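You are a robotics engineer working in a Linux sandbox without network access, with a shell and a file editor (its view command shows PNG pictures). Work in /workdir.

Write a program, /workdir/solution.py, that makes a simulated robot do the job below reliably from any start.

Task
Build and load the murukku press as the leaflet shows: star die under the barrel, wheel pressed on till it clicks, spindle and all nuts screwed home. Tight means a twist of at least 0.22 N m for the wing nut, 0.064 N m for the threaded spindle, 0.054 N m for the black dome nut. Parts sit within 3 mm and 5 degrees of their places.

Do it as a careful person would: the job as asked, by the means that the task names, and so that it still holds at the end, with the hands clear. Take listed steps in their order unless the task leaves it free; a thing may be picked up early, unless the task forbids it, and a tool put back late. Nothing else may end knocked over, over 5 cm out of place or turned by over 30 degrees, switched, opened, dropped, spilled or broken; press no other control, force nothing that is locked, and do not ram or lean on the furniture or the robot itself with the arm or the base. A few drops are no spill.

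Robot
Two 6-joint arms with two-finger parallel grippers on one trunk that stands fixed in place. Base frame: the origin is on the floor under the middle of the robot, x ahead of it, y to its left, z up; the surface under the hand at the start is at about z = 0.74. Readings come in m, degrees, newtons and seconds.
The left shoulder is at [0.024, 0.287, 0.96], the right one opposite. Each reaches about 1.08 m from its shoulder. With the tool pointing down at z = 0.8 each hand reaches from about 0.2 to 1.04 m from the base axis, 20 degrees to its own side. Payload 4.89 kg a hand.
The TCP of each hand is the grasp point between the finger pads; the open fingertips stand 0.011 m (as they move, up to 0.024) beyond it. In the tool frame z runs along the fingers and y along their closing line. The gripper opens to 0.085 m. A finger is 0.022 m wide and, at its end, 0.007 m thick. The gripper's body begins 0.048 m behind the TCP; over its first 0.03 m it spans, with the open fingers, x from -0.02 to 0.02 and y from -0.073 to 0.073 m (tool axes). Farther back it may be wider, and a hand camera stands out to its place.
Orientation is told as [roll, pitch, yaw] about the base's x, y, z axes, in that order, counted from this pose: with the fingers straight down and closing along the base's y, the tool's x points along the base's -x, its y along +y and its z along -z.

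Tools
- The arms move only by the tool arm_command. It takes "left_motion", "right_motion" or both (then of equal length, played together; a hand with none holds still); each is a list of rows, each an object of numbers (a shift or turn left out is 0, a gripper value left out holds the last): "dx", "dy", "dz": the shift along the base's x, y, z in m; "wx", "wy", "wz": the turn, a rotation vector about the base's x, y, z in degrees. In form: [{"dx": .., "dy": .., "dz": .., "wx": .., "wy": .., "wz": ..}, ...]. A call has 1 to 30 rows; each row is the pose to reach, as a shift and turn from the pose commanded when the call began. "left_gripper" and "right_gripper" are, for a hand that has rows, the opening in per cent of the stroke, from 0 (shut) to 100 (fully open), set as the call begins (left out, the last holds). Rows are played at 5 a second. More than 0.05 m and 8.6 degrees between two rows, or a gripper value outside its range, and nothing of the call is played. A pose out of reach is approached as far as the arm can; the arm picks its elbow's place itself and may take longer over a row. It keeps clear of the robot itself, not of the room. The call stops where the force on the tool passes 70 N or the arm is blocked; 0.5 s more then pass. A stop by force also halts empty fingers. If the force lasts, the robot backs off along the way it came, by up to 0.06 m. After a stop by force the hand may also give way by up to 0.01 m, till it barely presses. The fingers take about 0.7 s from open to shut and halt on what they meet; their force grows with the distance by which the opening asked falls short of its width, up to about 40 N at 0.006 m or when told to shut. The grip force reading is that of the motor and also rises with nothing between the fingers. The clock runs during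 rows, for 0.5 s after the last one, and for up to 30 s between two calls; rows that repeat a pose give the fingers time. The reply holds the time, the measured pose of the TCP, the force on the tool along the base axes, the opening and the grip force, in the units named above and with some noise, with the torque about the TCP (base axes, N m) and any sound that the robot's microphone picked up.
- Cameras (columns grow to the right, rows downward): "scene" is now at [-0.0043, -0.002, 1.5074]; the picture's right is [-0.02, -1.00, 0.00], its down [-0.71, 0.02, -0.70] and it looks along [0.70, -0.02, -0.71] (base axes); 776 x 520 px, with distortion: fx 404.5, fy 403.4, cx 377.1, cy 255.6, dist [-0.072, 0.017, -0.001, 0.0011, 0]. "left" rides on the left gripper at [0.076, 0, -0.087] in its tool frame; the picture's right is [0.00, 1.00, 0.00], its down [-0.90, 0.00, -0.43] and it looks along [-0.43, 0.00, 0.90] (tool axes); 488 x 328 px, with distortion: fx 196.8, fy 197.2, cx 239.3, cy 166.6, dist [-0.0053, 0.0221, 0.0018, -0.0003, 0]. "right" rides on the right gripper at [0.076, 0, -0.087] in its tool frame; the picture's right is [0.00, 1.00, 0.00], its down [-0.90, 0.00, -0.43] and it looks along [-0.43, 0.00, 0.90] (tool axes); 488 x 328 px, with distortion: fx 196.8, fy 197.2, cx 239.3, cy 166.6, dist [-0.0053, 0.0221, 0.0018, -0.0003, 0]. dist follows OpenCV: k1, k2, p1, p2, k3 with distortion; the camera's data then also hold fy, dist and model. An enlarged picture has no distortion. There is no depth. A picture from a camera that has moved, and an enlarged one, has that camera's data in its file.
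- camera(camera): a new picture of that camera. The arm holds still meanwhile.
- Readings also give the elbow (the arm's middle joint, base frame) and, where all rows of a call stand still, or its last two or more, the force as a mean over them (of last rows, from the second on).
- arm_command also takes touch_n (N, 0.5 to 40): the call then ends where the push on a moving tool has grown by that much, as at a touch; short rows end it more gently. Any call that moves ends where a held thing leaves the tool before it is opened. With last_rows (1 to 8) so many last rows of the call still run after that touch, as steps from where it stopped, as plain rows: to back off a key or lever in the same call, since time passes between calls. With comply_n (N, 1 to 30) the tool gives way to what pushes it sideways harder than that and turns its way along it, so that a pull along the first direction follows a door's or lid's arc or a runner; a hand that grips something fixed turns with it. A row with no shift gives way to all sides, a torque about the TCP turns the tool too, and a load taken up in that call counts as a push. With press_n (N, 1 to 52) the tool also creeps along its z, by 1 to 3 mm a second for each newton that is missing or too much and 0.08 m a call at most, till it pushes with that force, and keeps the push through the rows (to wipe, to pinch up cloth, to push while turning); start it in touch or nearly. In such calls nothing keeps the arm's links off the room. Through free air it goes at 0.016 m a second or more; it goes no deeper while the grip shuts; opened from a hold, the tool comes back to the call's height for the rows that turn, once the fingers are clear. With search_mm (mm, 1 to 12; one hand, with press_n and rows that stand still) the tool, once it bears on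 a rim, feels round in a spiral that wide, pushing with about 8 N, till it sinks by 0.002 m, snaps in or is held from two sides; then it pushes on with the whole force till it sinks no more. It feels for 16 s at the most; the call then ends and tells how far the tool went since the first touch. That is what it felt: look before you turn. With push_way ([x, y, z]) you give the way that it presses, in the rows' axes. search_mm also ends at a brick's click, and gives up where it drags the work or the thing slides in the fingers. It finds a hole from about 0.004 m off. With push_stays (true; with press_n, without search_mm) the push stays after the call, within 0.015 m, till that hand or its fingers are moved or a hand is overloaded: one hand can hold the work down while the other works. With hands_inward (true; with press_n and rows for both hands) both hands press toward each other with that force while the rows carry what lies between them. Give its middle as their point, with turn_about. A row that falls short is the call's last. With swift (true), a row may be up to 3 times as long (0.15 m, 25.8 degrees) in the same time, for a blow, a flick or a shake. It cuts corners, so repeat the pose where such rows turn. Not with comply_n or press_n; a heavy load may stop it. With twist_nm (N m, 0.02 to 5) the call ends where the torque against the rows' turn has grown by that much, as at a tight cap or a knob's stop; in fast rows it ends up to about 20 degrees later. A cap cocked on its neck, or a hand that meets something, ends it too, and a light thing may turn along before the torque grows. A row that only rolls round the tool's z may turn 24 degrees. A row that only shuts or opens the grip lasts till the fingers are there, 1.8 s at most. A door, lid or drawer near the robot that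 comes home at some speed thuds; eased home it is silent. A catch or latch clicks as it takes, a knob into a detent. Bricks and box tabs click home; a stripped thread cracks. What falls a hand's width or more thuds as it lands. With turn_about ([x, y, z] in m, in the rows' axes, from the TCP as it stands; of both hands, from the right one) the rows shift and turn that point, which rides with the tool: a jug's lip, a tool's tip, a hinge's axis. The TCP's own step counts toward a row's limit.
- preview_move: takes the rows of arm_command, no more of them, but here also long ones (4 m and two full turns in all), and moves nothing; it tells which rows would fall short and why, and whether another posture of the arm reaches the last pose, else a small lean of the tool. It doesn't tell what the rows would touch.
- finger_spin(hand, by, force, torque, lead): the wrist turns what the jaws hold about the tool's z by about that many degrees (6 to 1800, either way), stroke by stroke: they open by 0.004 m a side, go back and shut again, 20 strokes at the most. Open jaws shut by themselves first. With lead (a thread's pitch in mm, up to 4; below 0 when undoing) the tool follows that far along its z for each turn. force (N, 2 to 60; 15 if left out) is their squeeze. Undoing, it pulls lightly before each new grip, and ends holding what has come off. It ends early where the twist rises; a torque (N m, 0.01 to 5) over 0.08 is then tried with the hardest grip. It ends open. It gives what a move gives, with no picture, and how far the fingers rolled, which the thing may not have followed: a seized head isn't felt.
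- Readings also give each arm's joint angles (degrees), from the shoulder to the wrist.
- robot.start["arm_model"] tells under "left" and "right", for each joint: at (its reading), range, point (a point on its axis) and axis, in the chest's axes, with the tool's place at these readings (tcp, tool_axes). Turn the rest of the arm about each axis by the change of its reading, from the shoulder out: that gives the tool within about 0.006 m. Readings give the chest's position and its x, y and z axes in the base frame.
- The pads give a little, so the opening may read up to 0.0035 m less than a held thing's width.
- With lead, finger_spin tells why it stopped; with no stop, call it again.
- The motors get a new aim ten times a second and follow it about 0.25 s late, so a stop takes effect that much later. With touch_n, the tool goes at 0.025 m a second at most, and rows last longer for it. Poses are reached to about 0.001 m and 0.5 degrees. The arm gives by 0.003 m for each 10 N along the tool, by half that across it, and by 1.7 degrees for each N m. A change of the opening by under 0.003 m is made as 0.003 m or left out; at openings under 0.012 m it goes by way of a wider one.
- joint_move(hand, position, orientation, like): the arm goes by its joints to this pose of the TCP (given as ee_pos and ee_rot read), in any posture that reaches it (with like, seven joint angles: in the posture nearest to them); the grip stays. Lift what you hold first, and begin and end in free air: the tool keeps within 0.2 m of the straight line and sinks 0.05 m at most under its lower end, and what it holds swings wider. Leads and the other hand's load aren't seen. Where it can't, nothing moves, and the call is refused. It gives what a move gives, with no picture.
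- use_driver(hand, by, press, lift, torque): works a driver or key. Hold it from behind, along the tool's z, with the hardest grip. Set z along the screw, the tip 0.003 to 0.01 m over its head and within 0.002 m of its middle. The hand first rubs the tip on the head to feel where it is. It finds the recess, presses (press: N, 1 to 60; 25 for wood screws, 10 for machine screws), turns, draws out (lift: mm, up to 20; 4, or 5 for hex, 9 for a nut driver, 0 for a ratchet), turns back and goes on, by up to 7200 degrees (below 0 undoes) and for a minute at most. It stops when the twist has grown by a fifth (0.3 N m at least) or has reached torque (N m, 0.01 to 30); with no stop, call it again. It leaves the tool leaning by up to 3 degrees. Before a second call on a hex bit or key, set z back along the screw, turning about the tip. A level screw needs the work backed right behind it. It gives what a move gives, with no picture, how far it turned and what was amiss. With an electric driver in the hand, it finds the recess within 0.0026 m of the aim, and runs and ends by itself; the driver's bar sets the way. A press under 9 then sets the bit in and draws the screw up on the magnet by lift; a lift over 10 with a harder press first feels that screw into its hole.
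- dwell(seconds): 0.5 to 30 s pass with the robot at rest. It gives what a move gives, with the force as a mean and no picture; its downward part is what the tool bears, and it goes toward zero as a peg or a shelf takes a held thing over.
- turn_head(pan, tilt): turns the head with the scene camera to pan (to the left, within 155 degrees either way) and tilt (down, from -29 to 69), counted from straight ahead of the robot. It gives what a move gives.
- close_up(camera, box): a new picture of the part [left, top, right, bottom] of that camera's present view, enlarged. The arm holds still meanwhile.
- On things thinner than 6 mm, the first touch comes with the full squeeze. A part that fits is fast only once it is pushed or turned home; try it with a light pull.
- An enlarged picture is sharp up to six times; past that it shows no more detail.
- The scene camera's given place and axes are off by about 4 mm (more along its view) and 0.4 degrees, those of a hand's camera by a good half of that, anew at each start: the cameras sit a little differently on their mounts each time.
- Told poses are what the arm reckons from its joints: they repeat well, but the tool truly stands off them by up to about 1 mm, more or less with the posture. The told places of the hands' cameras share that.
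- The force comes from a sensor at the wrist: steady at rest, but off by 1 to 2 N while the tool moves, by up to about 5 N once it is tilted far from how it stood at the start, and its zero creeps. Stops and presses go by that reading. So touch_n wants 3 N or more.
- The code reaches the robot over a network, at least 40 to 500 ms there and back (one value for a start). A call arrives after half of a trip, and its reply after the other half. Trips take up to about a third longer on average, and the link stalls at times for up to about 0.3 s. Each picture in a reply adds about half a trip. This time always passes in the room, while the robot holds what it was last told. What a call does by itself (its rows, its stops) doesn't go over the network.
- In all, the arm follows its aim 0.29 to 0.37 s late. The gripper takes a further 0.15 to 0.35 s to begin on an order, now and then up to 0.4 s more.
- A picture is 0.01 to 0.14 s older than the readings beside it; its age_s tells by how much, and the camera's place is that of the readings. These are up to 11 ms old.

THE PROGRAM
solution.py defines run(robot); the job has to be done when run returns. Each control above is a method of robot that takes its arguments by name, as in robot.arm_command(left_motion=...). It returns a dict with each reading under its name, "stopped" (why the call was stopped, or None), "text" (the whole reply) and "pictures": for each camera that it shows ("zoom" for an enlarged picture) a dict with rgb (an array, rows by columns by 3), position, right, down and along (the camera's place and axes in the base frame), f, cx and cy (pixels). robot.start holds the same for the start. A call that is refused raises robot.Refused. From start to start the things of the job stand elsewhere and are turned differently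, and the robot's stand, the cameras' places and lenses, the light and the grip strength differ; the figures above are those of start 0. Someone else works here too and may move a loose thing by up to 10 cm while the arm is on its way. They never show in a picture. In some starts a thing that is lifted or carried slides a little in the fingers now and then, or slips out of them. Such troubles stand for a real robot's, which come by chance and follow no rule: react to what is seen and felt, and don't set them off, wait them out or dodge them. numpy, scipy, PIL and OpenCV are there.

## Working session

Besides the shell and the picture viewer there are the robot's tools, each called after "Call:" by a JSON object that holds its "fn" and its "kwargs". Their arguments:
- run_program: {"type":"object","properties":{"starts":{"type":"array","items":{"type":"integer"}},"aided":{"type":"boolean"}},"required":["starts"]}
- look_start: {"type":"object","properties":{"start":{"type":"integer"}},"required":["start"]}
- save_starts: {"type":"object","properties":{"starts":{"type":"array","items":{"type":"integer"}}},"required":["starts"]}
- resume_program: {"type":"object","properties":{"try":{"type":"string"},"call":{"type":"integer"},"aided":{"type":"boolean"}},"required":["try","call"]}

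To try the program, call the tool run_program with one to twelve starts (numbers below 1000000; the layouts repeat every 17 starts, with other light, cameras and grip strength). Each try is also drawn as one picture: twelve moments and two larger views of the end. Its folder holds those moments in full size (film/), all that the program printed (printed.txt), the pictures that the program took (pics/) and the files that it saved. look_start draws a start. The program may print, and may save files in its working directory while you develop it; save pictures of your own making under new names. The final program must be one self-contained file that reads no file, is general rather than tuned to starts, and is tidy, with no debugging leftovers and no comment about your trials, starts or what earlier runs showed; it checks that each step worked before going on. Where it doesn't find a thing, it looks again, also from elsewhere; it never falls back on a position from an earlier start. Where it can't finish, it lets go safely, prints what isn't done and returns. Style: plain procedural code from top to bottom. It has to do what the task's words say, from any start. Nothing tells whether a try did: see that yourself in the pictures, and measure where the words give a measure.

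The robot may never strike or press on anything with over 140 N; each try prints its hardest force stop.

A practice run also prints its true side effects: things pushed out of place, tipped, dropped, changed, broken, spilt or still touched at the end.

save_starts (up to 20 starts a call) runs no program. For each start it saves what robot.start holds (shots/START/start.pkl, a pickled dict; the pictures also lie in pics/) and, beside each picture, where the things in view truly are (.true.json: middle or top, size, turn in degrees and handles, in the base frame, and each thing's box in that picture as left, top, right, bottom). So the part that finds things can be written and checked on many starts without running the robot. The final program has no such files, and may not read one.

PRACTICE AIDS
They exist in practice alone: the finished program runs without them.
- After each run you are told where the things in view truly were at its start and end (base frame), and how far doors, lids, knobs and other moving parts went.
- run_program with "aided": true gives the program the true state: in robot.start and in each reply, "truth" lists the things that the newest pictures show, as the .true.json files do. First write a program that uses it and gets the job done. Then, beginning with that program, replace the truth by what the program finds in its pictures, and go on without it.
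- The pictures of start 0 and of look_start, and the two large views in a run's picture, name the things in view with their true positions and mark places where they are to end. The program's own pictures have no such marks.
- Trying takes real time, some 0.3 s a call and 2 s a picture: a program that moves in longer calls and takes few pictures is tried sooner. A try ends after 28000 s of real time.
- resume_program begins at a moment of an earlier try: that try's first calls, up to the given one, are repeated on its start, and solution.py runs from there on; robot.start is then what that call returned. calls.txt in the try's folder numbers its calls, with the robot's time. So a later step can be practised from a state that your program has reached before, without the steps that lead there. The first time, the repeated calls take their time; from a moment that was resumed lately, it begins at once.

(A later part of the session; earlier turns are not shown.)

```bash
cd /workdir && cat src/d_fit.py && cat dev/x9b.py && cat dev/sub.py
```

```text
# ---------------------------------------------------------------- fitting shapes to pictures

def tone_of(rgb):
    return np.log(cv2.GaussianBlur(rgb.astype(np.float32), (0, 0), 0.8) + 20)


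def make_view(picture, lens=np.eye(4), blocks=()):
    """A picture with its camera frame; blocks are (shape, pose) pairs that stand in the way."""
    eye = np.eye(4)
    axes = np.array([picture[k] for k in ("right", "down", "along")]).T
    eye[:3, :3], eye[:3, 3] = Rotation.from_matrix(axes).as_matrix(), picture["position"]
    rgb = np.asarray(picture["rgb"])
    return {"rgb": rgb, "tone": tone_of(rgb), "eye": eye @ lens, "f": picture["f"],
            "centre": np.array([picture["cx"], picture["cy"]]), "blocks": list(blocks),
            "open": np.ones(rgb.shape[:2], np.float32)}


def project(view, points):
    local = apply(inverse(view["eye"]), points)
    return view["centre"] + view["f"] * local[..., :2] / np.maximum(local[..., 2:], 1e-3)


def rays(view, pixels):
    flat = (np.asarray(pixels, float) - view["centre"]) / view["f"]
    return unit(np.concatenate([flat, np.ones_like(flat[..., :1])], -1)) @ view["eye"][:3, :3].T


def at_height(view, pixels, z):
    way = rays(view, pixels)
    return view["eye"][:3, 3] + way * (z - view["eye"][2, 3]) / way[..., 2:]


def sample(image, pixels):
    pixels = pixels.astype(np.float32)
    return cv2.remap(image, pixels[..., 0], pixels[..., 1], cv2.INTER_LINEAR, borderMode=cv2.BORDER_REPLICATE)


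def pixel_size(view, point):
    return np.linalg.norm(point - view["eye"][:3, 3]) / view["f"]


def outline_in(view, shape, pose, spacing):
    """The shape's visible edge points (in its own frame), their pixels and the pixels' normals."""
    eye = view["eye"][:3, 3]
    points, ways = edge_points(shape, apply(inverse(pose), eye), spacing * pixel_size(view, pose[:3, 3]))
    world = apply(pose, points)
    pixels = project(view, world)
    along = unit(project(view, apply(pose, points + 1e-4 * ways)) - pixels)
    keep = np.all((pixels > 3) & (pixels < np.array(view["rgb"].shape[1::-1]) - 4), 1)
    if "smooth" in shape[0] and keep.any():
        rim = ConvexHull(pixels, qhull_options="QJ").equations
        keep &= np.max(pixels @ rim[:, :2].T + rim[:, 2], 1) > -0.5
    keep &= in_sight(view["blocks"], world, eye)
    return points[keep], pixels[keep], along[keep, ::-1] * (1, -1)


def unexplained(view):
    """The view with the edges of its blocks shut out."""
    mask = np.ones_like(view["open"])
    for shape, pose in view["blocks"]:
        for pixel in outline_in(view, shape, pose, 2)[1]:
            cv2.circle(mask, np.round(pixel).astype(int).tolist(), int(0.7 * MM / pixel_size(view, pose[:3, 3]) + 3), 0, -1)
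    return view | {"open": mask}


def nearest_edges(view, pixels, normals, reach):
    """For each pixel, the distance along its normal to the likeliest edge, and how clear that is."""
    steps = np.arange(-np.ceil(reach) - 2, np.ceil(reach) + 2.1, 0.5)
    line = pixels[:, None] + steps[:, None] * normals[:, None]
    side = normals[:, None, ::-1] * (1, -1)
    tone = sum(sample(view["tone"], line + k * side) for k in (-2, 0, 2)) / 3
    slope = np.linalg.norm(tone[:, 2:] - tone[:, :-2], axis=2)
    before, here, after = slope[:, :-2], slope[:, 1:-1], slope[:, 2:]
    where = steps[2:-2] + 0.25 * (before - after) / np.minimum(before - 2 * here + after, -1e-6)
    clear = here ** 2 / (here ** 2 + 0.06 ** 2) * (here >= before) * (here > after) * sample(view["open"], line[:, 2:-2])
    best = np.argmax(clear * np.exp(-np.minimum(0.5 * (where / (0.6 * reach)) ** 2, 30)), 1)
    rows = np.arange(len(pixels))
    return np.clip(where[rows, best], -2 * reach, 2 * reach), clear[rows, best]


def nudge(x):
    """A small shift (mm) and turn (degrees) as a frame."""
    return shift(*MM * x[:3]) @ turn(x[3:6])


def refine(scenes, spread, reaches=(8, 6, 4, 3, 2, 2), spacing=6):
    """Fits the parameters x, expected within spread of zero, so that the (view, shape, pose) triples
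    of scenes(x) lie on the pictures' edges. Gives x and the share of the edges found in each view."""
    spread = np.asarray(spread, float)
    x = np.zeros(len(spread))
    for reach in reaches:
        A, b, shares = np.diag(1 / spread ** 2), -x / spread ** 2, []
        varied = [scenes(x + 0.01 * e) for e in np.eye(len(x))]
        for i, (view, shape, pose) in enumerate(scenes(x)):
            points, pixels, normals = outline_in(view, shape, pose, spacing)
            if len(points) < 8:
                shares.append(0.0)
                continue
            miss, clear = nearest_edges(view, pixels, normals, reach)
            J = np.array([np.sum((project(v[i][0], apply(v[i][2], points)) - pixels) * normals, 1) / 0.01
                          for v in varied]).T
            weight = clear / (1 + (miss / (0.5 * reach)) ** 2) ** 2 * spacing / (6 * reach ** 2)
            A += J.T @ (J * weight[:, None])
            b += J.T @ (weight * miss)
            shares.append(float(np.mean(clear * np.exp(-0.5 * (miss / 1.5) ** 2))))
        x = x + np.linalg.solve(A, b)
    return x, np.array(shares)


def fit_pose(views, shape, guess, spread, frame=None, reaches=(8, 6, 4, 3, 2, 2)):
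    """The shape's pose near the guess; spread is the doubt along and about the axes of the frame
    (given on the shape), else of the room. The shape may swell a little, so that its size in a
    picture doesn't count for too much."""
    points = edge_points(shape, Z, 5 * MM)[0]
    middle, size = points.mean(0), np.ptp(points, axis=0).max()
    at = shift(*apply(guess, middle)) if frame is None else guess @ frame
    rest = inverse(at) @ guess

    def scenes(x):
        swell = shift(*middle) @ np.diag([1 + x[6] * MM / size] * 3 + [1]) @ shift(*-middle)
        return [(view, shape, at @ nudge(x) @ rest @ swell) for view in views]

    return at @ nudge(refine(scenes, [*spread, 0.25], reaches)[0]) @ rest


def edge_field(view, scale):
    """The picture's edges, shrunk by scale, as two channels: cosine and sine of twice their angle."""
    slopes = (cv2.Sobel(view["tone"], cv2.CV_32F, *order, scale=0.25) * view["open"][..., None]
              for order in ((1, 0), (0, 1)))
    gx, gy = (np.float32(scale) * cv2.resize(cv2.GaussianBlur(slope, (0, 0), 0.6 * np.sqrt(scale ** 2 - 0.99)), None,
                                             fx=1 / scale, fy=1 / scale, interpolation=cv2.INTER_AREA)
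              for slope in slopes)
    xx, yy, xy = np.sum(gx * gx, 2), np.sum(gy * gy, 2), np.sum(gx * gy, 2)
    return cv2.GaussianBlur(np.dstack([xx - yy, 2 * xy]) / (xx + yy + 0.15 ** 2)[..., None], (0, 0), 0.7)


def best_shifts(views, shape, guesses, offsets, grain):
    """For each guess, the offset at which its edges agree best with the pictures: (score, pose), best first."""
    scores = np.zeros((len(guesses), len(offsets)))
    for view in views:
        scale = max(grain / pixel_size(view, guesses[0][:3, 3]), 1.0)
        span = int(1.3 * np.linalg.norm(offsets, axis=1).max() / grain) + 1
        field = np.pad(edge_field(view, scale), ((span + 1,) * 2, (span + 1,) * 2, (0, 0)))
        windows = np.lib.stride_tricks.sliding_window_view(field, (2 * span + 1,) * 2, (0, 1))
        for score, guess in zip(scores, guesses):
            points, pixels, n = outline_in(view, shape, guess, 2.5 * scale)
            if len(points):
                middle = apply(guess, points.mean(0))
                moves = np.round((project(view, middle + offsets) - project(view, middle)) / scale).astype(int)
                across, down = span + np.clip(moves, -span, span).T
                u, v = ((pixels + 0.5) / scale + 1).astype(int).T
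                wanted = np.c_[n[:, 0] ** 2 - n[:, 1] ** 2, 2 * n[:, 0] * n[:, 1]].astype(np.float32)
                score += np.einsum("ij,ijkl->kl", wanted, windows[v, u])[down, across] - 0.15 * len(n)
    found = [(score.max(), shift(*offsets[score.argmax()]) @ guess) for score, guess in zip(scores, guesses)]
    return sorted(found, key=lambda pair: -pair[0])


def grid(x, y, z, step):
    """Offsets (given in mm) that fill a box round zero."""
    sides = [step * np.arange(-round(half / step), round(half / step) + 1) for half in (x, y, z)]
    return MM * np.array(list(itertools.product(*sides)))


def agreement(views, shape, pose):
    """The length of edge (mm) that the pictures confirm, less a part of what they don't, and its share."""
    found = total = 0.0
    for view in views:
        points, pixels, normals = outline_in(view, shape, pose, 4)
        if len(points):
            miss, clear = nearest_edges(view, pixels, normals, 2)
            length = 4 * pixel_size(view, pose[:3, 3]) / MM
            found += length * np.sum(clear * np.exp(-0.5 * (miss / 1.2) ** 2))
            total += length * len(points)
    return found - 0.4 * total, found / max(total, 1e-9)


def fits(views, shape, guesses, offsets, grain=MM, tries=5, spread=(3, 3, 3, 8, 8, 8), frame=None):
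    """The most promising of the guesses, shifted by the offsets and refined."""
    coarse = min(max(2.5 * grain / pixel_size(views[0], guesses[0][:3, 3]), 3), 12)
    starts = []
    for _, guess in best_shifts(views, shape, guesses, offsets, grain):
        if len(starts) < 2 or all(np.linalg.norm(turn_between(guess, other)) > 14 for other in starts):
            starts.append(guess)
        if len(starts) == tries:
            break
    return [fit_pose(views, shape, guess, spread, frame, np.geomspace(coarse, 2, 7)) for guess in starts]


def locate(views, shape, *search):
    """The best of the fits: (pose, score, share)."""
    return max(((pose, *agreement(views, shape, pose)) for pose in fits(views, shape, *search)), key=lambda fit: fit[1])


exec(open('/workdir/dev/pairs.py').read().split('def pairs')[0])
from multiprocessing import Pool
cv2.setNumThreads(1)
def L(*a): pass
def one(a):
    run,b,cases=a
    def hv(n,hand):
        v=make_view(pic(run,n))|{'hand':hand}; tool=v['eye']@inverse(CAMERA); return v|{'blocks':gripper_blocks(tool,STROKE)},tool
    c=SimpleNamespace(lens={},base=shift(*b,0.752),leaflet=shift(2,0,0),things=[]); pads=[]
    for hand,ns in (('left',(1,2)),('right',(4,5))):
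        vs,tools=zip(*[hv(n,hand) for n in ns]); tool=tools[0]; views=[v|{'blocks':[]} for v in vs]
        seen,_,share=locate(views,PAD_EDGES,[tool@shift(z=z*MM) for z in range(-6,7,2)],grid(7,6,1,0.5),0.4*MM,5,(2,2,3,.2,.2,.2),CAMERA)
        c.lens[hand]=inverse(views[0]['eye'])@tool@inverse(seen)@views[0]['eye']
        pads+=[(v|{'eye':v['eye']@c.lens[hand]},PAD_EDGES,tool) for v in views]
    ns=[int(l.split()[0]) for l in open(f'runs/{run}/calls.txt') if 'close_up' in l][6:22]
    hands=['left']*4+['right']*8+['left']*4
    lv=lambda n,h:(lambda v:v|{'eye':v['eye']@c.lens[h]})(hv(n,h)[0])
    vs=[lv(n,h) for n,h in zip(ns,hands)]
    measure_base(c,vs[8:],grid(6,6,7,1),MM); adjust(c,pads,vs)
    out=[f'{run} base {(c.base[:3,3]-(*b,0.752))/MM} lens {[(c.lens[h][:3,3]/MM).round(1) for h in HANDS]}']
    W=KINDS['washer']
    for side,ns in cases:
        h='left' if side>0 else 'right'
        rng=np.random.default_rng(0)
        for yaw in range(0,360,15):
            h='right'; vs=[lv(n,h) for n in ns]; e=shift(*rng.normal(size=3)*0.5*MM); w=e@c.base@shift(0,side*0.058,0.148)@turn(Z,yaw)
            for v in vs: v['blocks']=v['blocks']+[(BASE,e@c.base),(KINDS['bridge'].shape,e@c.base@shift(z=0.136))]
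            pose,_,share=locate(vs,W.shape,[w],grid(4,4,4,0.7),0.7*MM,1,(2,2,2,3,3,3))
            out[-1]+=('\n' if yaw%90==0 else '')+f' {ns[0]} {share:.2f} {((pose-w)[:3,3]/MM).round(1)} {angle(pose[:3,2],Z):.1f};'
    return '\n'.join(out)
for o in Pool(2).map(one,[('059_start74',(.855,-.05),[(1,(329,331))]),('059_start71',(.755,0),[(-1,(335,337)),(1,(314,316))])]): print(o)
def sub(f,*pairs):
    p='/workdir/src/'+f; s=open(p).read()
    for a,b in zip(pairs[::2],pairs[1::2]):
        assert s.count(a)==1,(f,a,s.count(a)); s=s.replace(a,b)
    open(p,'w').write(s)
def swap(f,start,end,new):
    "replace from the text start up to (not including) the text end; end None = end of file"
    p='/workdir/src/'+f; s=open(p).read(); i=s.index(start); j=len(s) if end is None else s.index(end,i+1)
    open(p,'w').write(s[:i]+new+s[j:])
```

```bash
cd /workdir && cat src/j_job.py && cat src/c_parts.py
```

```text
# ---------------------------------------------------------------- the job

STEPS = ("catch pan", "steel die", "steel die", "star die", "barrel", "dough", "piston", "sleeve", "sleeve", "bridge",
         "washer", "washer", "wing nut", "wing nut", "spindle", "wheel", "dome nut")


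def new_cell(robot):
    cell = SimpleNamespace(robot=robot, now=robot.start, lens={hand: np.eye(4) for hand in HANDS}, base=None,
                           things=[], astray=set(), mistaken=[], failed=[], slack_grips=0, held=None, heard="")
    cell.aim = {hand: tool_of(cell, hand) for hand in HANDS}
    return cell


def on_base(cell, x, y, z):
    return cell.base @ shift(x * MM, y * MM, z * MM)


def over(cell, name, z):
    """The place at height z over the middle of a part that is fitted."""
    host = [thing for thing in cell.things if thing.name == name and thing.fitted][-1]
    return moved_to(cell.base, (*middle_of(host)[:2], cell.base[2, 3] + z * MM))


def within_reach(pose, height):
    """The pose, leaned toward the robot by no more than a hand needs to reach this height (mm) on its axis."""
    leaned = (pose @ turn(Y, -lean) for lean in np.arange(0, 2.6, 0.5))
    return next((pose for pose in leaned if any(
        joints_for(hand, pose @ shift(z=height * MM) @ DOWN) is not None for hand in HANDS)), pose)


def place_for(cell, thing):
    """The part's seat in the press."""
    side = SIDES[sum(other.fitted and other.name == thing.name for other in cell.things) % 2]
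    low = [(-25, 0, 12), (0, 0, 9)]
    if thing.name == "catch pan":
        return seat(on_base(cell, -8, 0, PLATE_TOP), [0], slack=3, way_in=[(-90, 0, 17), (0, 0, 16), (0, 0, 6)])
    if thing.name == "steel die":
        return seat(on_base(cell, 0, SIDE_RING_Y if thing.slotted else -SIDE_RING_Y, PLATE_TOP),
                    (0, 180) if thing.slotted else ALL_ROUND, entry=3, drop=1, grips=1)
    if thing.name == "star die":
        return seat(on_base(cell, 0, 0, DECK_TOP), entry=4, drop=1, grips=1)
    if thing.name == "barrel":
        return seat(over(cell, "star die", 55), entry=9, slack=2.5)
    if thing.name == "dough":
        return seat(over(cell, "barrel", 55), entry=62, drop=46)
    if thing.name == "piston":
        return seat(over(cell, "barrel", 91), entry=26, drop=3)
    if thing.name == "sleeve":
        return seat(on_base(cell, 0, side * STUD_Y, DECK_TOP), entry=108, drop=2, slack=2.5)
    if thing.name == "bridge":
        return seat(on_base(cell, 0, 0, 136), (0, 180), entry=24, slack=2.5)
    if thing.name == "washer":
        return seat(on_base(cell, 0, side * STUD_Y, 148), entry=12, drop=6)
    if thing.name == "wing nut":
        return seat(within_reach(on_base(cell, 0, side * STUD_Y, 157.5), 44), entry=3, slack=2, tilts=[0], grips=1,
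                    way_in=low, back_off=SHORT_BACK_OFF, thread=thread(1.25, 0.33, 48, winged=True))
    if thing.name == "spindle":
        return seat(on_base(cell, 0, 0, 139), entry=19, slack=3.5, way_in=[(-25, 0, 31), (0, 0, 26)],
                    back_off=SHORT_BACK_OFF, thread=thread(2, 0.085, 36))
    if thing.name == "wheel":
        return seat(on_base(cell, 0, 0, 200.3), entry=24, slack=2.5, grips=1, way_in=[(-25, 0, 34), (0, 0, 30)],
                    back_off=SHORT_BACK_OFF)
    return seat(on_base(cell, 0, 0, 224), slack=2.5, grips=1, way_in=low, back_off=SHORT_BACK_OFF,
                thread=thread(1, 0.08, 32))


def free_spots(cell, thing):
    """A few clear places on the front of the board, away from the pan's way in."""
    radius, tree = KINDS[thing.name].radius, obstacles(cell, [thing])
    spots = MM * np.array([(x, y, 0) for x in range(-200, -90, 15) for y in range(-390, 391, 15)])
    if not any(other.fitted for other in cell.things):
        spots = spots[np.abs(spots[:, 1]) > radius + 80 * MM]
    spots = apply(cell.base, spots)
    spots = spots[on_board(cell, spots, radius + 10 * MM)]
    room = tree.query(spots + 10 * MM * Z)[0] - radius
    merit = np.minimum(room, 60 * MM) - 0.05 * np.linalg.norm(spots - thing.pose[:3, 3], axis=1)
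    chosen = []
    for i in np.argsort(-merit):
        if room[i] > 15 * MM and all(np.linalg.norm(spots[i] - other) > 0.1 for other in chosen):
            chosen.append(spots[i])
    return chosen[:4]


def upright_seats(cell, thing):
    if thing.name == "spindle":
        return []
    return [seat(moved_to(cell.base, spot), range(0, 360, 30), slack=3, tilts=ANY_TILT) for spot in free_spots(cell, thing)]


def tilted_seats(cell, thing, tilt, headings, roll=0):
    """Places at which the part touches the ground at this tilt, with its top toward one of the headings."""
    part = KINDS[thing.name]
    return [seat(resting(cell, part, spot, turn(Z, way + 90) @ turn(X, tilt) @ turn(Z, roll)),
                 (0, 180) if part.spin == 180 else ALL_ROUND, slack=3, tilts=ANY_TILT)
            for spot in free_spots(cell, thing) for way in headings]


def lying_seats(cell, thing):
    lying = KINDS[thing.name].lying
    return tilted_seats(cell, thing, lying, (180, 140, 220)) if lying else []


def plan_tipping(cell, thing):
    """A move that turns a capsized part so far over that it tips the right way when it is let go;
    if there's no room for that, one that takes it to a clear place as it lies."""
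    tilt = angle(thing.pose[:3, 2], Z)
    for goal, rough in itertools.product((30, 50, 70, tilt), (False, True)):
        if tilt - goal > 45 or goal == tilt and not thing.placed:
            places = [place for roll in (0, 90)[:1 + (KINDS[thing.name].spin == 180)]
                      for place in tilted_seats(cell, thing, goal, (0, 60, -60, 120, -120), roll)]
            if plan := plan_move(cell, thing, places, rough=rough):
                return plan
    return None


def leads_on(cell, thing, place, seats):
    """Whether the part, set down at this place, could be taken on to one of the seats."""
    twin = SimpleNamespace(**vars(thing) | {"pose": place.pose, "lift": LIFT})
    return plan_move(cell, twin, seats, [thing]) is not None


def plan_set_down(cell, thing, seats):
    """A move to a place from which the part can be taken to the seats, at once or after standing it up there."""
    upright = [place for place in upright_seats(cell, thing) if leads_on(cell, thing, place, seats)]
    for rough, places in itertools.product((False, True), (upright, lying_seats(cell, thing))):
        for _ in range(4):
            plan = plan_move(cell, thing, places, rough=rough)
            if plan and (places is upright or any(leads_on(cell, thing, plan.place, goals) for goals in (seats, upright))):
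                return plan
            places = [place for place in places if place is not plan.place] if plan else []
    return None


def plan_away(cell, thing, without=()):
    """Any move to a clear place."""
    plans = (plan_move(cell, thing, places, without, rough) for rough, places in itertools.product(
        (False, True), (upright_seats(cell, thing), lying_seats(cell, thing))))
    return next((plan for plan in plans if plan), None)


def plan_clearing(cell, thing, seats):
    """A move that takes a loose part out of this one's way."""
    ends = np.array([middle_of(thing), seats[0].pose[:3, 3] + seats[0].way_in[0]])
    near = sorted((other for other in cell.things if not other.fitted and other is not thing),
                  key=lambda other: np.linalg.norm((ends - middle_of(other))[:, :2], axis=1).min())[:3]
    for count, other in enumerate(near, 1):
        if plan_move(cell, thing, seats, near[:count]) or thing.pose[2, 2] < 0.9 and plan_away(cell, thing, near[:count]):
            if not inspect(cell, other):
                forget(cell, other)
                raise Trouble(f"the {other.name} isn't where it was")
            return plan_away(cell, other)
    return None


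def known_well(thing):
    """The barrel's ends can be told apart only when it stands, and the spindle's tip is sure only when it lies level."""
    if thing.name == "barrel":
        return thing.pose[2, 2] > 0.8
    return thing.name != "spindle" or thing.level or thing.placed


def take_up(cell, name):
    """Takes up a part in a grasp that suits its seat. If need be it is first stood up or brought nearer,
    or another is moved out of its way."""
    for _ in range(6):
        find_strays(cell, name)
        thing = find(cell, name)
        seats = [place_for(cell, thing)]
        plan = plan_move(cell, thing, seats) if known_well(thing) else None
        if plan:
            L('plan',plan.hand,f'{plan.cost:.2f}',rel(thing.pose@plan.grasp),'->',rel(plan.goal@plan.grasp))
            pick(cell, plan)
            return plan
        plan = plan_set_down(cell, thing, seats) or plan_clearing(cell, thing, seats) or plan_tipping(cell, thing)
        if not plan:
            forget(cell, thing)
            break
        L('setdown plan',plan.thing.name,plan.hand,f'{plan.cost:.2f}',rel(plan.thing.pose@plan.grasp),'->',rel(plan.goal@plan.grasp),'part',rel(plan.goal))
        pick(cell, plan)
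        set_down(cell)
    raise Trouble(f"there is no way to take the {name}")


def push_pan_home(cell, hand, pan):
    """The shut fingers push the pan by its tab till it meets the back stop."""
    before, behind = (moved_to(tool_of(cell, hand), on_base(cell, x, 0, 50)[:3, 3]) for x in (-87, -64))
    slide(cell, hand, shift(z=25 * MM) @ before, width=0)
    slide(cell, hand, before)
    for _ in range(2):
        if np.linalg.norm(tool_of(cell, hand)[:3, 3] - behind[:3, 3]) > 6 * MM:
            slide(cell, hand, behind, step=3 * MM, touch_n=4)
    slide(cell, hand, before, shift(z=40 * MM) @ before)
    pan.pose = on_base(cell, 0, 0, PLATE_TOP)


def slipped_out(cell):
    return cell.held and cell.held.aloft and not holds_something(cell)


def fit(cell, name):
    """One step of the leaflet. A part that slips out over its seat may well have dropped into it."""
    plan = take_up(cell, name)
    try:
        if plan.place.thread:
            screw_in(cell)
        else:
            put(cell)
    except Trouble:
        if not slipped_out(cell) or np.linalg.norm((held_pose(cell) - plan.goal)[:2, 3]) > 30 * MM:
            raise
        note_place(plan)
        let_go(cell)
        if plan.place.thread or name in ("catch pan", "wheel"):
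            raise
    if name == "catch pan":
        push_pan_home(cell, plan.hand, plan.thing)
    if name == "wheel":
        press_on(cell, plan)
    elif not plan.place.thread and not seated(cell, plan.thing):
        raise Trouble(f"the {name} isn't seen to sit right")
    plan.thing.fitted = True


def put_aside(cell):
    """Takes the held part out of the press and sets it down on a clear place, or else where it came from."""
    plan, thing = cell.held, cell.held.thing
    if plan.way_out:
        tool = tool_of(cell, plan.hand)
        slide(cell, plan.hand, moved_to(tool, (*tool[:2, 3], plan.way_out[0][2, 3])), step=6 * MM)
        slide(cell, plan.hand, *[moved_to(tool, pose[:3, 3]) for pose in plan.way_out])
    tree, origin = obstacles(cell, [thing]), seat(plan.looks[1], entry=(thing.lift - LIFT) / MM)
    choices = [(leaving(cell, tree, plan.hand, place, shift(z=2 * MM) @ goal @ plan.grasp, plan.width) + 10 * rank,
                place, goal)
               for rank, places in enumerate((upright_seats(cell, thing), lying_seats(cell, thing)))
               for place, goal in open_goals(cell, thing, places)]
    _, plan.place, plan.goal = min(choices + [(100, origin, origin.pose)], key=lambda choice: choice[0])
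    plan.way_out = []
    if holds_something(cell):
        set_down(cell)


def ease_down(cell):
    """Lowers the held part straight down till it touches something."""
    tool = tool_of(cell, cell.held.hand)
    slide(cell, cell.held.hand, moved_to(tool, (*tool[:2, 3], TABLE_HEIGHT)), step=4 * MM, touch_n=5)


def recover(cell):
    """After trouble: leaves what the hand holds in a safe place and draws back."""
    for way in (put_aside, put_aside, ease_down):
        if cell.held and cell.held.aloft and holds_something(cell):
            with suppress(Trouble):
                way(cell)
    if slipped_out(cell):
        forget(cell, cell.held.thing)
    if cell.held:
        let_go(cell)


def persist(cell, step, *details, tries=7):
    """Does a step, and again after trouble."""
    for tries_left in reversed(range(tries)):
        try:
            return step(cell, *details)
        except Exception as trouble:
            L('TROUBLE', trouble, '' if isinstance(trouble, Trouble) else 'CRASH ' + traceback.format_exc())
            print(f"Trouble: {trouble}.")
            recover(cell)
            if not tries_left or isinstance(trouble, DeadEnd):
                raise


def park(cell):
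    for hand in HANDS:
        travel(cell, hand, PARKED[hand])


def run(robot):
    cell, done = new_cell(robot), 0
    try:
        persist(cell, get_ready, tries=2)
        for name in STEPS:
            persist(cell, fit, name)
            done += 1
        print("The press is built and loaded.")
    except Exception as trouble:
        print(f"Stopped because {trouble}. Not fitted: {', '.join(STEPS[done:])}.")
    try:
        if cell.base is not None:
            park(cell)
    except Trouble as trouble:
        print(f"The hands aren't parked, because {trouble}.")
# ---------------------------------------------------------------- the kit (mm; origin under the base's middle)

SIDES = (1, -1)
STUD_Y, SIDE_RING_Y, PLATE_TOP, DECK_TOP, STUD_TOP = 58, 115.5, 7.9, 52, 160.2
STUDS = [ring(0, 3.8, DECK_TOP, STUD_TOP, y=side * STUD_Y) for side in SIDES]
BASE = [box(-55.3, 55.3, -150.7, 150.7, 0, PLATE_TOP), box(-36, 36, -72, 72, 41.5, DECK_TOP),
        box(-36, 36, 54, 72, PLATE_TOP, 41.5), box(-36, 36, -72, -54, PLATE_TOP, 41.5),
        box(50.4, 56.4, -39.5, 39.5, PLATE_TOP, 18.8), ring(29.65, 33, DECK_TOP, 55.7),
        marks([(0, 0, 20.6, DECK_TOP)]),
        *[ring(29, 32.8, PLATE_TOP, 11, y=side * SIDE_RING_Y) for side in SIDES],
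        *STUDS]

BOARD_LOW, BOARD_HIGH, BOARD_THICKNESS = MM * np.array([-230, -430]), MM * np.array([110, 430]), 12 * MM
AREA_LOW, AREA_HIGH = MM * np.array([-250, -540]), MM * np.array([260, 540])
TABLE_HEIGHT = 0.74
HOLDERS = [ring(6.5, 14.3, 0, 28.3, 53.7, -365),
           *[ring(0, 3, 0, 8, x, y) for x, y in ((-100, -200), (-100, -275), (-176, -270))],
           *[ring(0, radius, 0, top, x, y) for x, radius, top in ((-20, 6, 10), (-20, 3.3, 15), (60, 3, 20))
             for y in (-210, -265)],
           *[box(-60, -20, y - 4, y + 4, 0, 10) for y in (255, 335)]]
LEAFLET, LEAFLET_ROOM = [box(0, 1, -214, 214, 0, 306)], [box(-10, 10, -250, 250, -15, 325)]

DIE = [ring(25.7, 27.95, 1.3, 12), ring(0, 26.65, 0, 3), marks([(0, 0, 25, 3)])]
WING = [(7.5, 2.6), (15.9, 7.1), (18.25, 16.6), (17.1, 18.9), (12.8, 19.7), (10.6, 18.9), (7, 12)]
PAN_RIM = np.c_[rounded(49.7, 51.6, 9), np.full(16, 12.6)]


def kind(shape, colour, grips, count=1, spin=0, rests=(0, 90, 180), homes=(), fill=0.9, ridged=False, give=0, clear=0.45,
         either_way=False):
    """A kind of part, standing on its origin as it does in the press.

    A grip is (point between the pads, width, how far the fingertips reach past it, closing directions).
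    spin is the turn after which the part looks the same (0: round), rests are the tilts it can lie at,
    and homes the places of its holders on the board. fill is the share of its outline that shows its colour,
    clear the share of its edges that a picture must confirm, and give how far (mm) a soft part is squeezed."""
    cloud, sparse = (np.r_[points, points[points[:, 2] < points[:, 2].min() + 1e-6] * (0.95, 0.95, 0)]
                     for points in (surface(shape, 2 * MM), surface(shape, 4 * MM)))
    hull = ConvexHull(np.concatenate([loop for solid in shape for loop in solid.get("loops", ())]
                                     + [cloud[cloud[:, 2] == 0]]))
    return SimpleNamespace(shape=shape, colour=colour, grips=grips, count=count, spin=spin, rests=rests, homes=homes,
                           lying=next((tilt for tilt in rests if 80 < tilt < 120), None),
                           fill=fill, ridged=ridged, clear=clear, either_way=either_way, give=give * MM,
                           cloud=cloud, faces=hull.equations, sparse=np.r_[sparse, hull.points[hull.vertices]],
                           middle=(cloud.min(0) + cloud.max(0)) / 2, radius=np.ptp(cloud, axis=0).max() / 2)


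ALL_ROUND = range(0, 360, 15)
DIE_GRIPS = [((0, 0, 9), 56, 4, ALL_ROUND), ((0, 0, 4.5), 56, 3, ALL_ROUND)]
KINDS = {
    "catch pan": kind([marks(lines=list(zip(PAN_RIM, np.roll(PAN_RIM, 1, 0)))), box(-58, -50.2, -16, 16, 9.6, 30),
                       unseen(prism(rounded(49, 51, 9), 0, 12))], "steel",
                      [((-54, 0, 23), 8, 7.5, (90, 270))], spin=360, rests=(0,)),
    "steel die": kind(DIE, "steel", DIE_GRIPS, count=2, rests=(0, 180)),
    "star die": kind(DIE, "brass", DIE_GRIPS, rests=(0, 180), fill=0.7),
    "barrel": kind([ring(22.2, 24.55, 1.2, 62), ring(21.45, 23.35, 0, 61.4)], "brass",
                   [((0, 0, z), 49, 10, ALL_ROUND) for z in (50, 36, 20)], rests=(0, 90), fill=0.6),
    "dough": kind(smooth([ring(0, 17.4, 0, 2.8, top=19.5), ring(0, 19.5, 2.8, 33.2),
                          ring(0, 19.5, 33.2, 36, top=17.4)]), "dough", [((0, 0, 26), 39, 7, ALL_ROUND)],
                  rests=(0, 90), fill=0.75, give=2.7, clear=0.35, either_way=True),
    "piston": kind([ring(0, 21.2, 1.5, 10), ring(0, 9, 10, 36)], "steel", [((0, 0, 31), 18, 4.5, ALL_ROUND)],
                   rests=(0, 115, 180)),
    "sleeve": kind([ring(4.5, 7.95, 0.8, 84)], "steel", [((0, 0, z), 16, 9, ALL_ROUND) for z in (72, 52)], count=2,
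                   rests=(0, 90), homes=[(60, -210, 0), (60, -265, 0)], fill=0.25, either_way=True),
    "bridge": kind([box(-15, 15, -72.8, 72.8, 0, 12), ring(6.1, 13.5, 12, 22),
                    marks([(0, side * STUD_Y, 4.3, 12) for side in SIDES])], "green",
                   [((0, 0, 7), 30, 5, (90, 270)), ((0, 0, 18), 27, 4, ALL_ROUND)], spin=180,
                   homes=[(-40, 295, 10)]),
    "washer": kind([ring(4.8, 9.95, 0.4, 2.4)], "steel", [((0, 0, 1.2), 20, -2, ALL_ROUND)], count=2, rests=(0,),
                   homes=[(-20, -210, 10), (-20, -265, 10)], either_way=True),
    "wing nut": kind([ring(4.4, 8.3, 0, 12), *[prism(WING, -1.7, 1.7, turn(Z, a) @ turn(X, 90), False)
                                               for a in (0, 180)]], "brass",
                     [((0, 0, 6), 16.5, 3.5, (0, 180)), ((0, 0, 15.5), 36.5, 4.5, (90, 270))], count=2, spin=180,
                     fill=0.55),
    "spindle": kind([ring(0, 4.3, 1.2, 59), ring(0, 12.4, 59, 71.5), ring(0, 4.2, 71.5, 89), ring(0, 2.5, 89, 97),
                     unseen(ring(0, 5, 1.2, 59))], "steel", [((0, 0, 65.3), 25.5, 5, ALL_ROUND)],
                    rests=(69, 76, 83, 90, 97, 104), fill=0.75, ridged=True, clear=0.3),
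    "wheel": kind([ring(30.8, 38.9, 1.3, 8), ring(5.1, 11, 1.3, 18),
                   *[box(10, 32, -4.1, 4.1, 2.4, 7, turn(Z, a)) for a in (0, 120, 240)]], "red",
                  [((0, 0, 13.5), 22, 3.5, ALL_ROUND), ((0, 0, 4.5), 77.8, 4, ALL_ROUND)], spin=120, rests=(0, 165),
                  fill=0.55),
    "dome nut": kind([ring(0, 10.9, 0.6, 12.6), ring(0, 10.9, 12.6, 17.1, top=7), marks([(0, 0, 4.5, 0.6)])], "black",
                     [((0, 0, z), 22, bite, ALL_ROUND) for z, bite in ((7.5, 4.5), (9.5, 3.5), (4, 3.5))], fill=0.45),
}


# ---------------------------------------------------------------- the gripper (mm, tool frame)

STROKE = 85.3 * MM
CAMERA = shift(0.0755, 0, -0.0874) @ turn(Y, -25.48) @ turn(Z, 90)
PAD_EDGES = [marks(lines=[line for s in SIDES for line in (
    ((11, s * 43.85, -26.4), (11, s * 43.85, 5)), ((11, s * 48.94, -26.4), (11, s * 48.94, 5)),
    ((11, s * 43.85, -26.4), (11, s * 48.94, -26.4)), ((-11, s * 42.48, -20.4), (-11, s * 42.48, 5)),
    ((-5, s * 42.48, 11), (5, s * 42.48, 11)), ((10.04, s * 43.85, 8.85), (10.04, s * 48.94, 8.85)))])]
FINGER = [prism(rounded(11, 18.75, 5.5) - (0, 18.75), -6.4, 0, turn(X, 90)), box(-8, 8, 0, 12.5, -45, -6.5),
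          box(-14, 14, -2, 33, -62, -44)]
BODY = [box(-20, 20, -76, 76, -95, -48), ring(0, 38, -170, -95), box(-56, -32, -15, 15, -125, -82),
        box(62, 98, -15, 15, -118, -81), box(35, 70, -15, 15, -128, -100)]
FINGER_POINTS = np.r_[surface(FINGER[:2], 3.5 * MM), surface(FINGER[2:], 7 * MM)]
BODY_POINTS = surface(BODY, 12 * MM)


def fingertip(width):
    """How far the fingertips stand beyond the TCP at this opening."""
    return MM * (np.sqrt(57.15 ** 2 - (width / MM / 2 - 4.9) ** 2) - 31.9)


def finger_frames(width):
    return [turn(Z, a) @ shift(0, width / 2, fingertip(width)) for a in (0, 180)]
```

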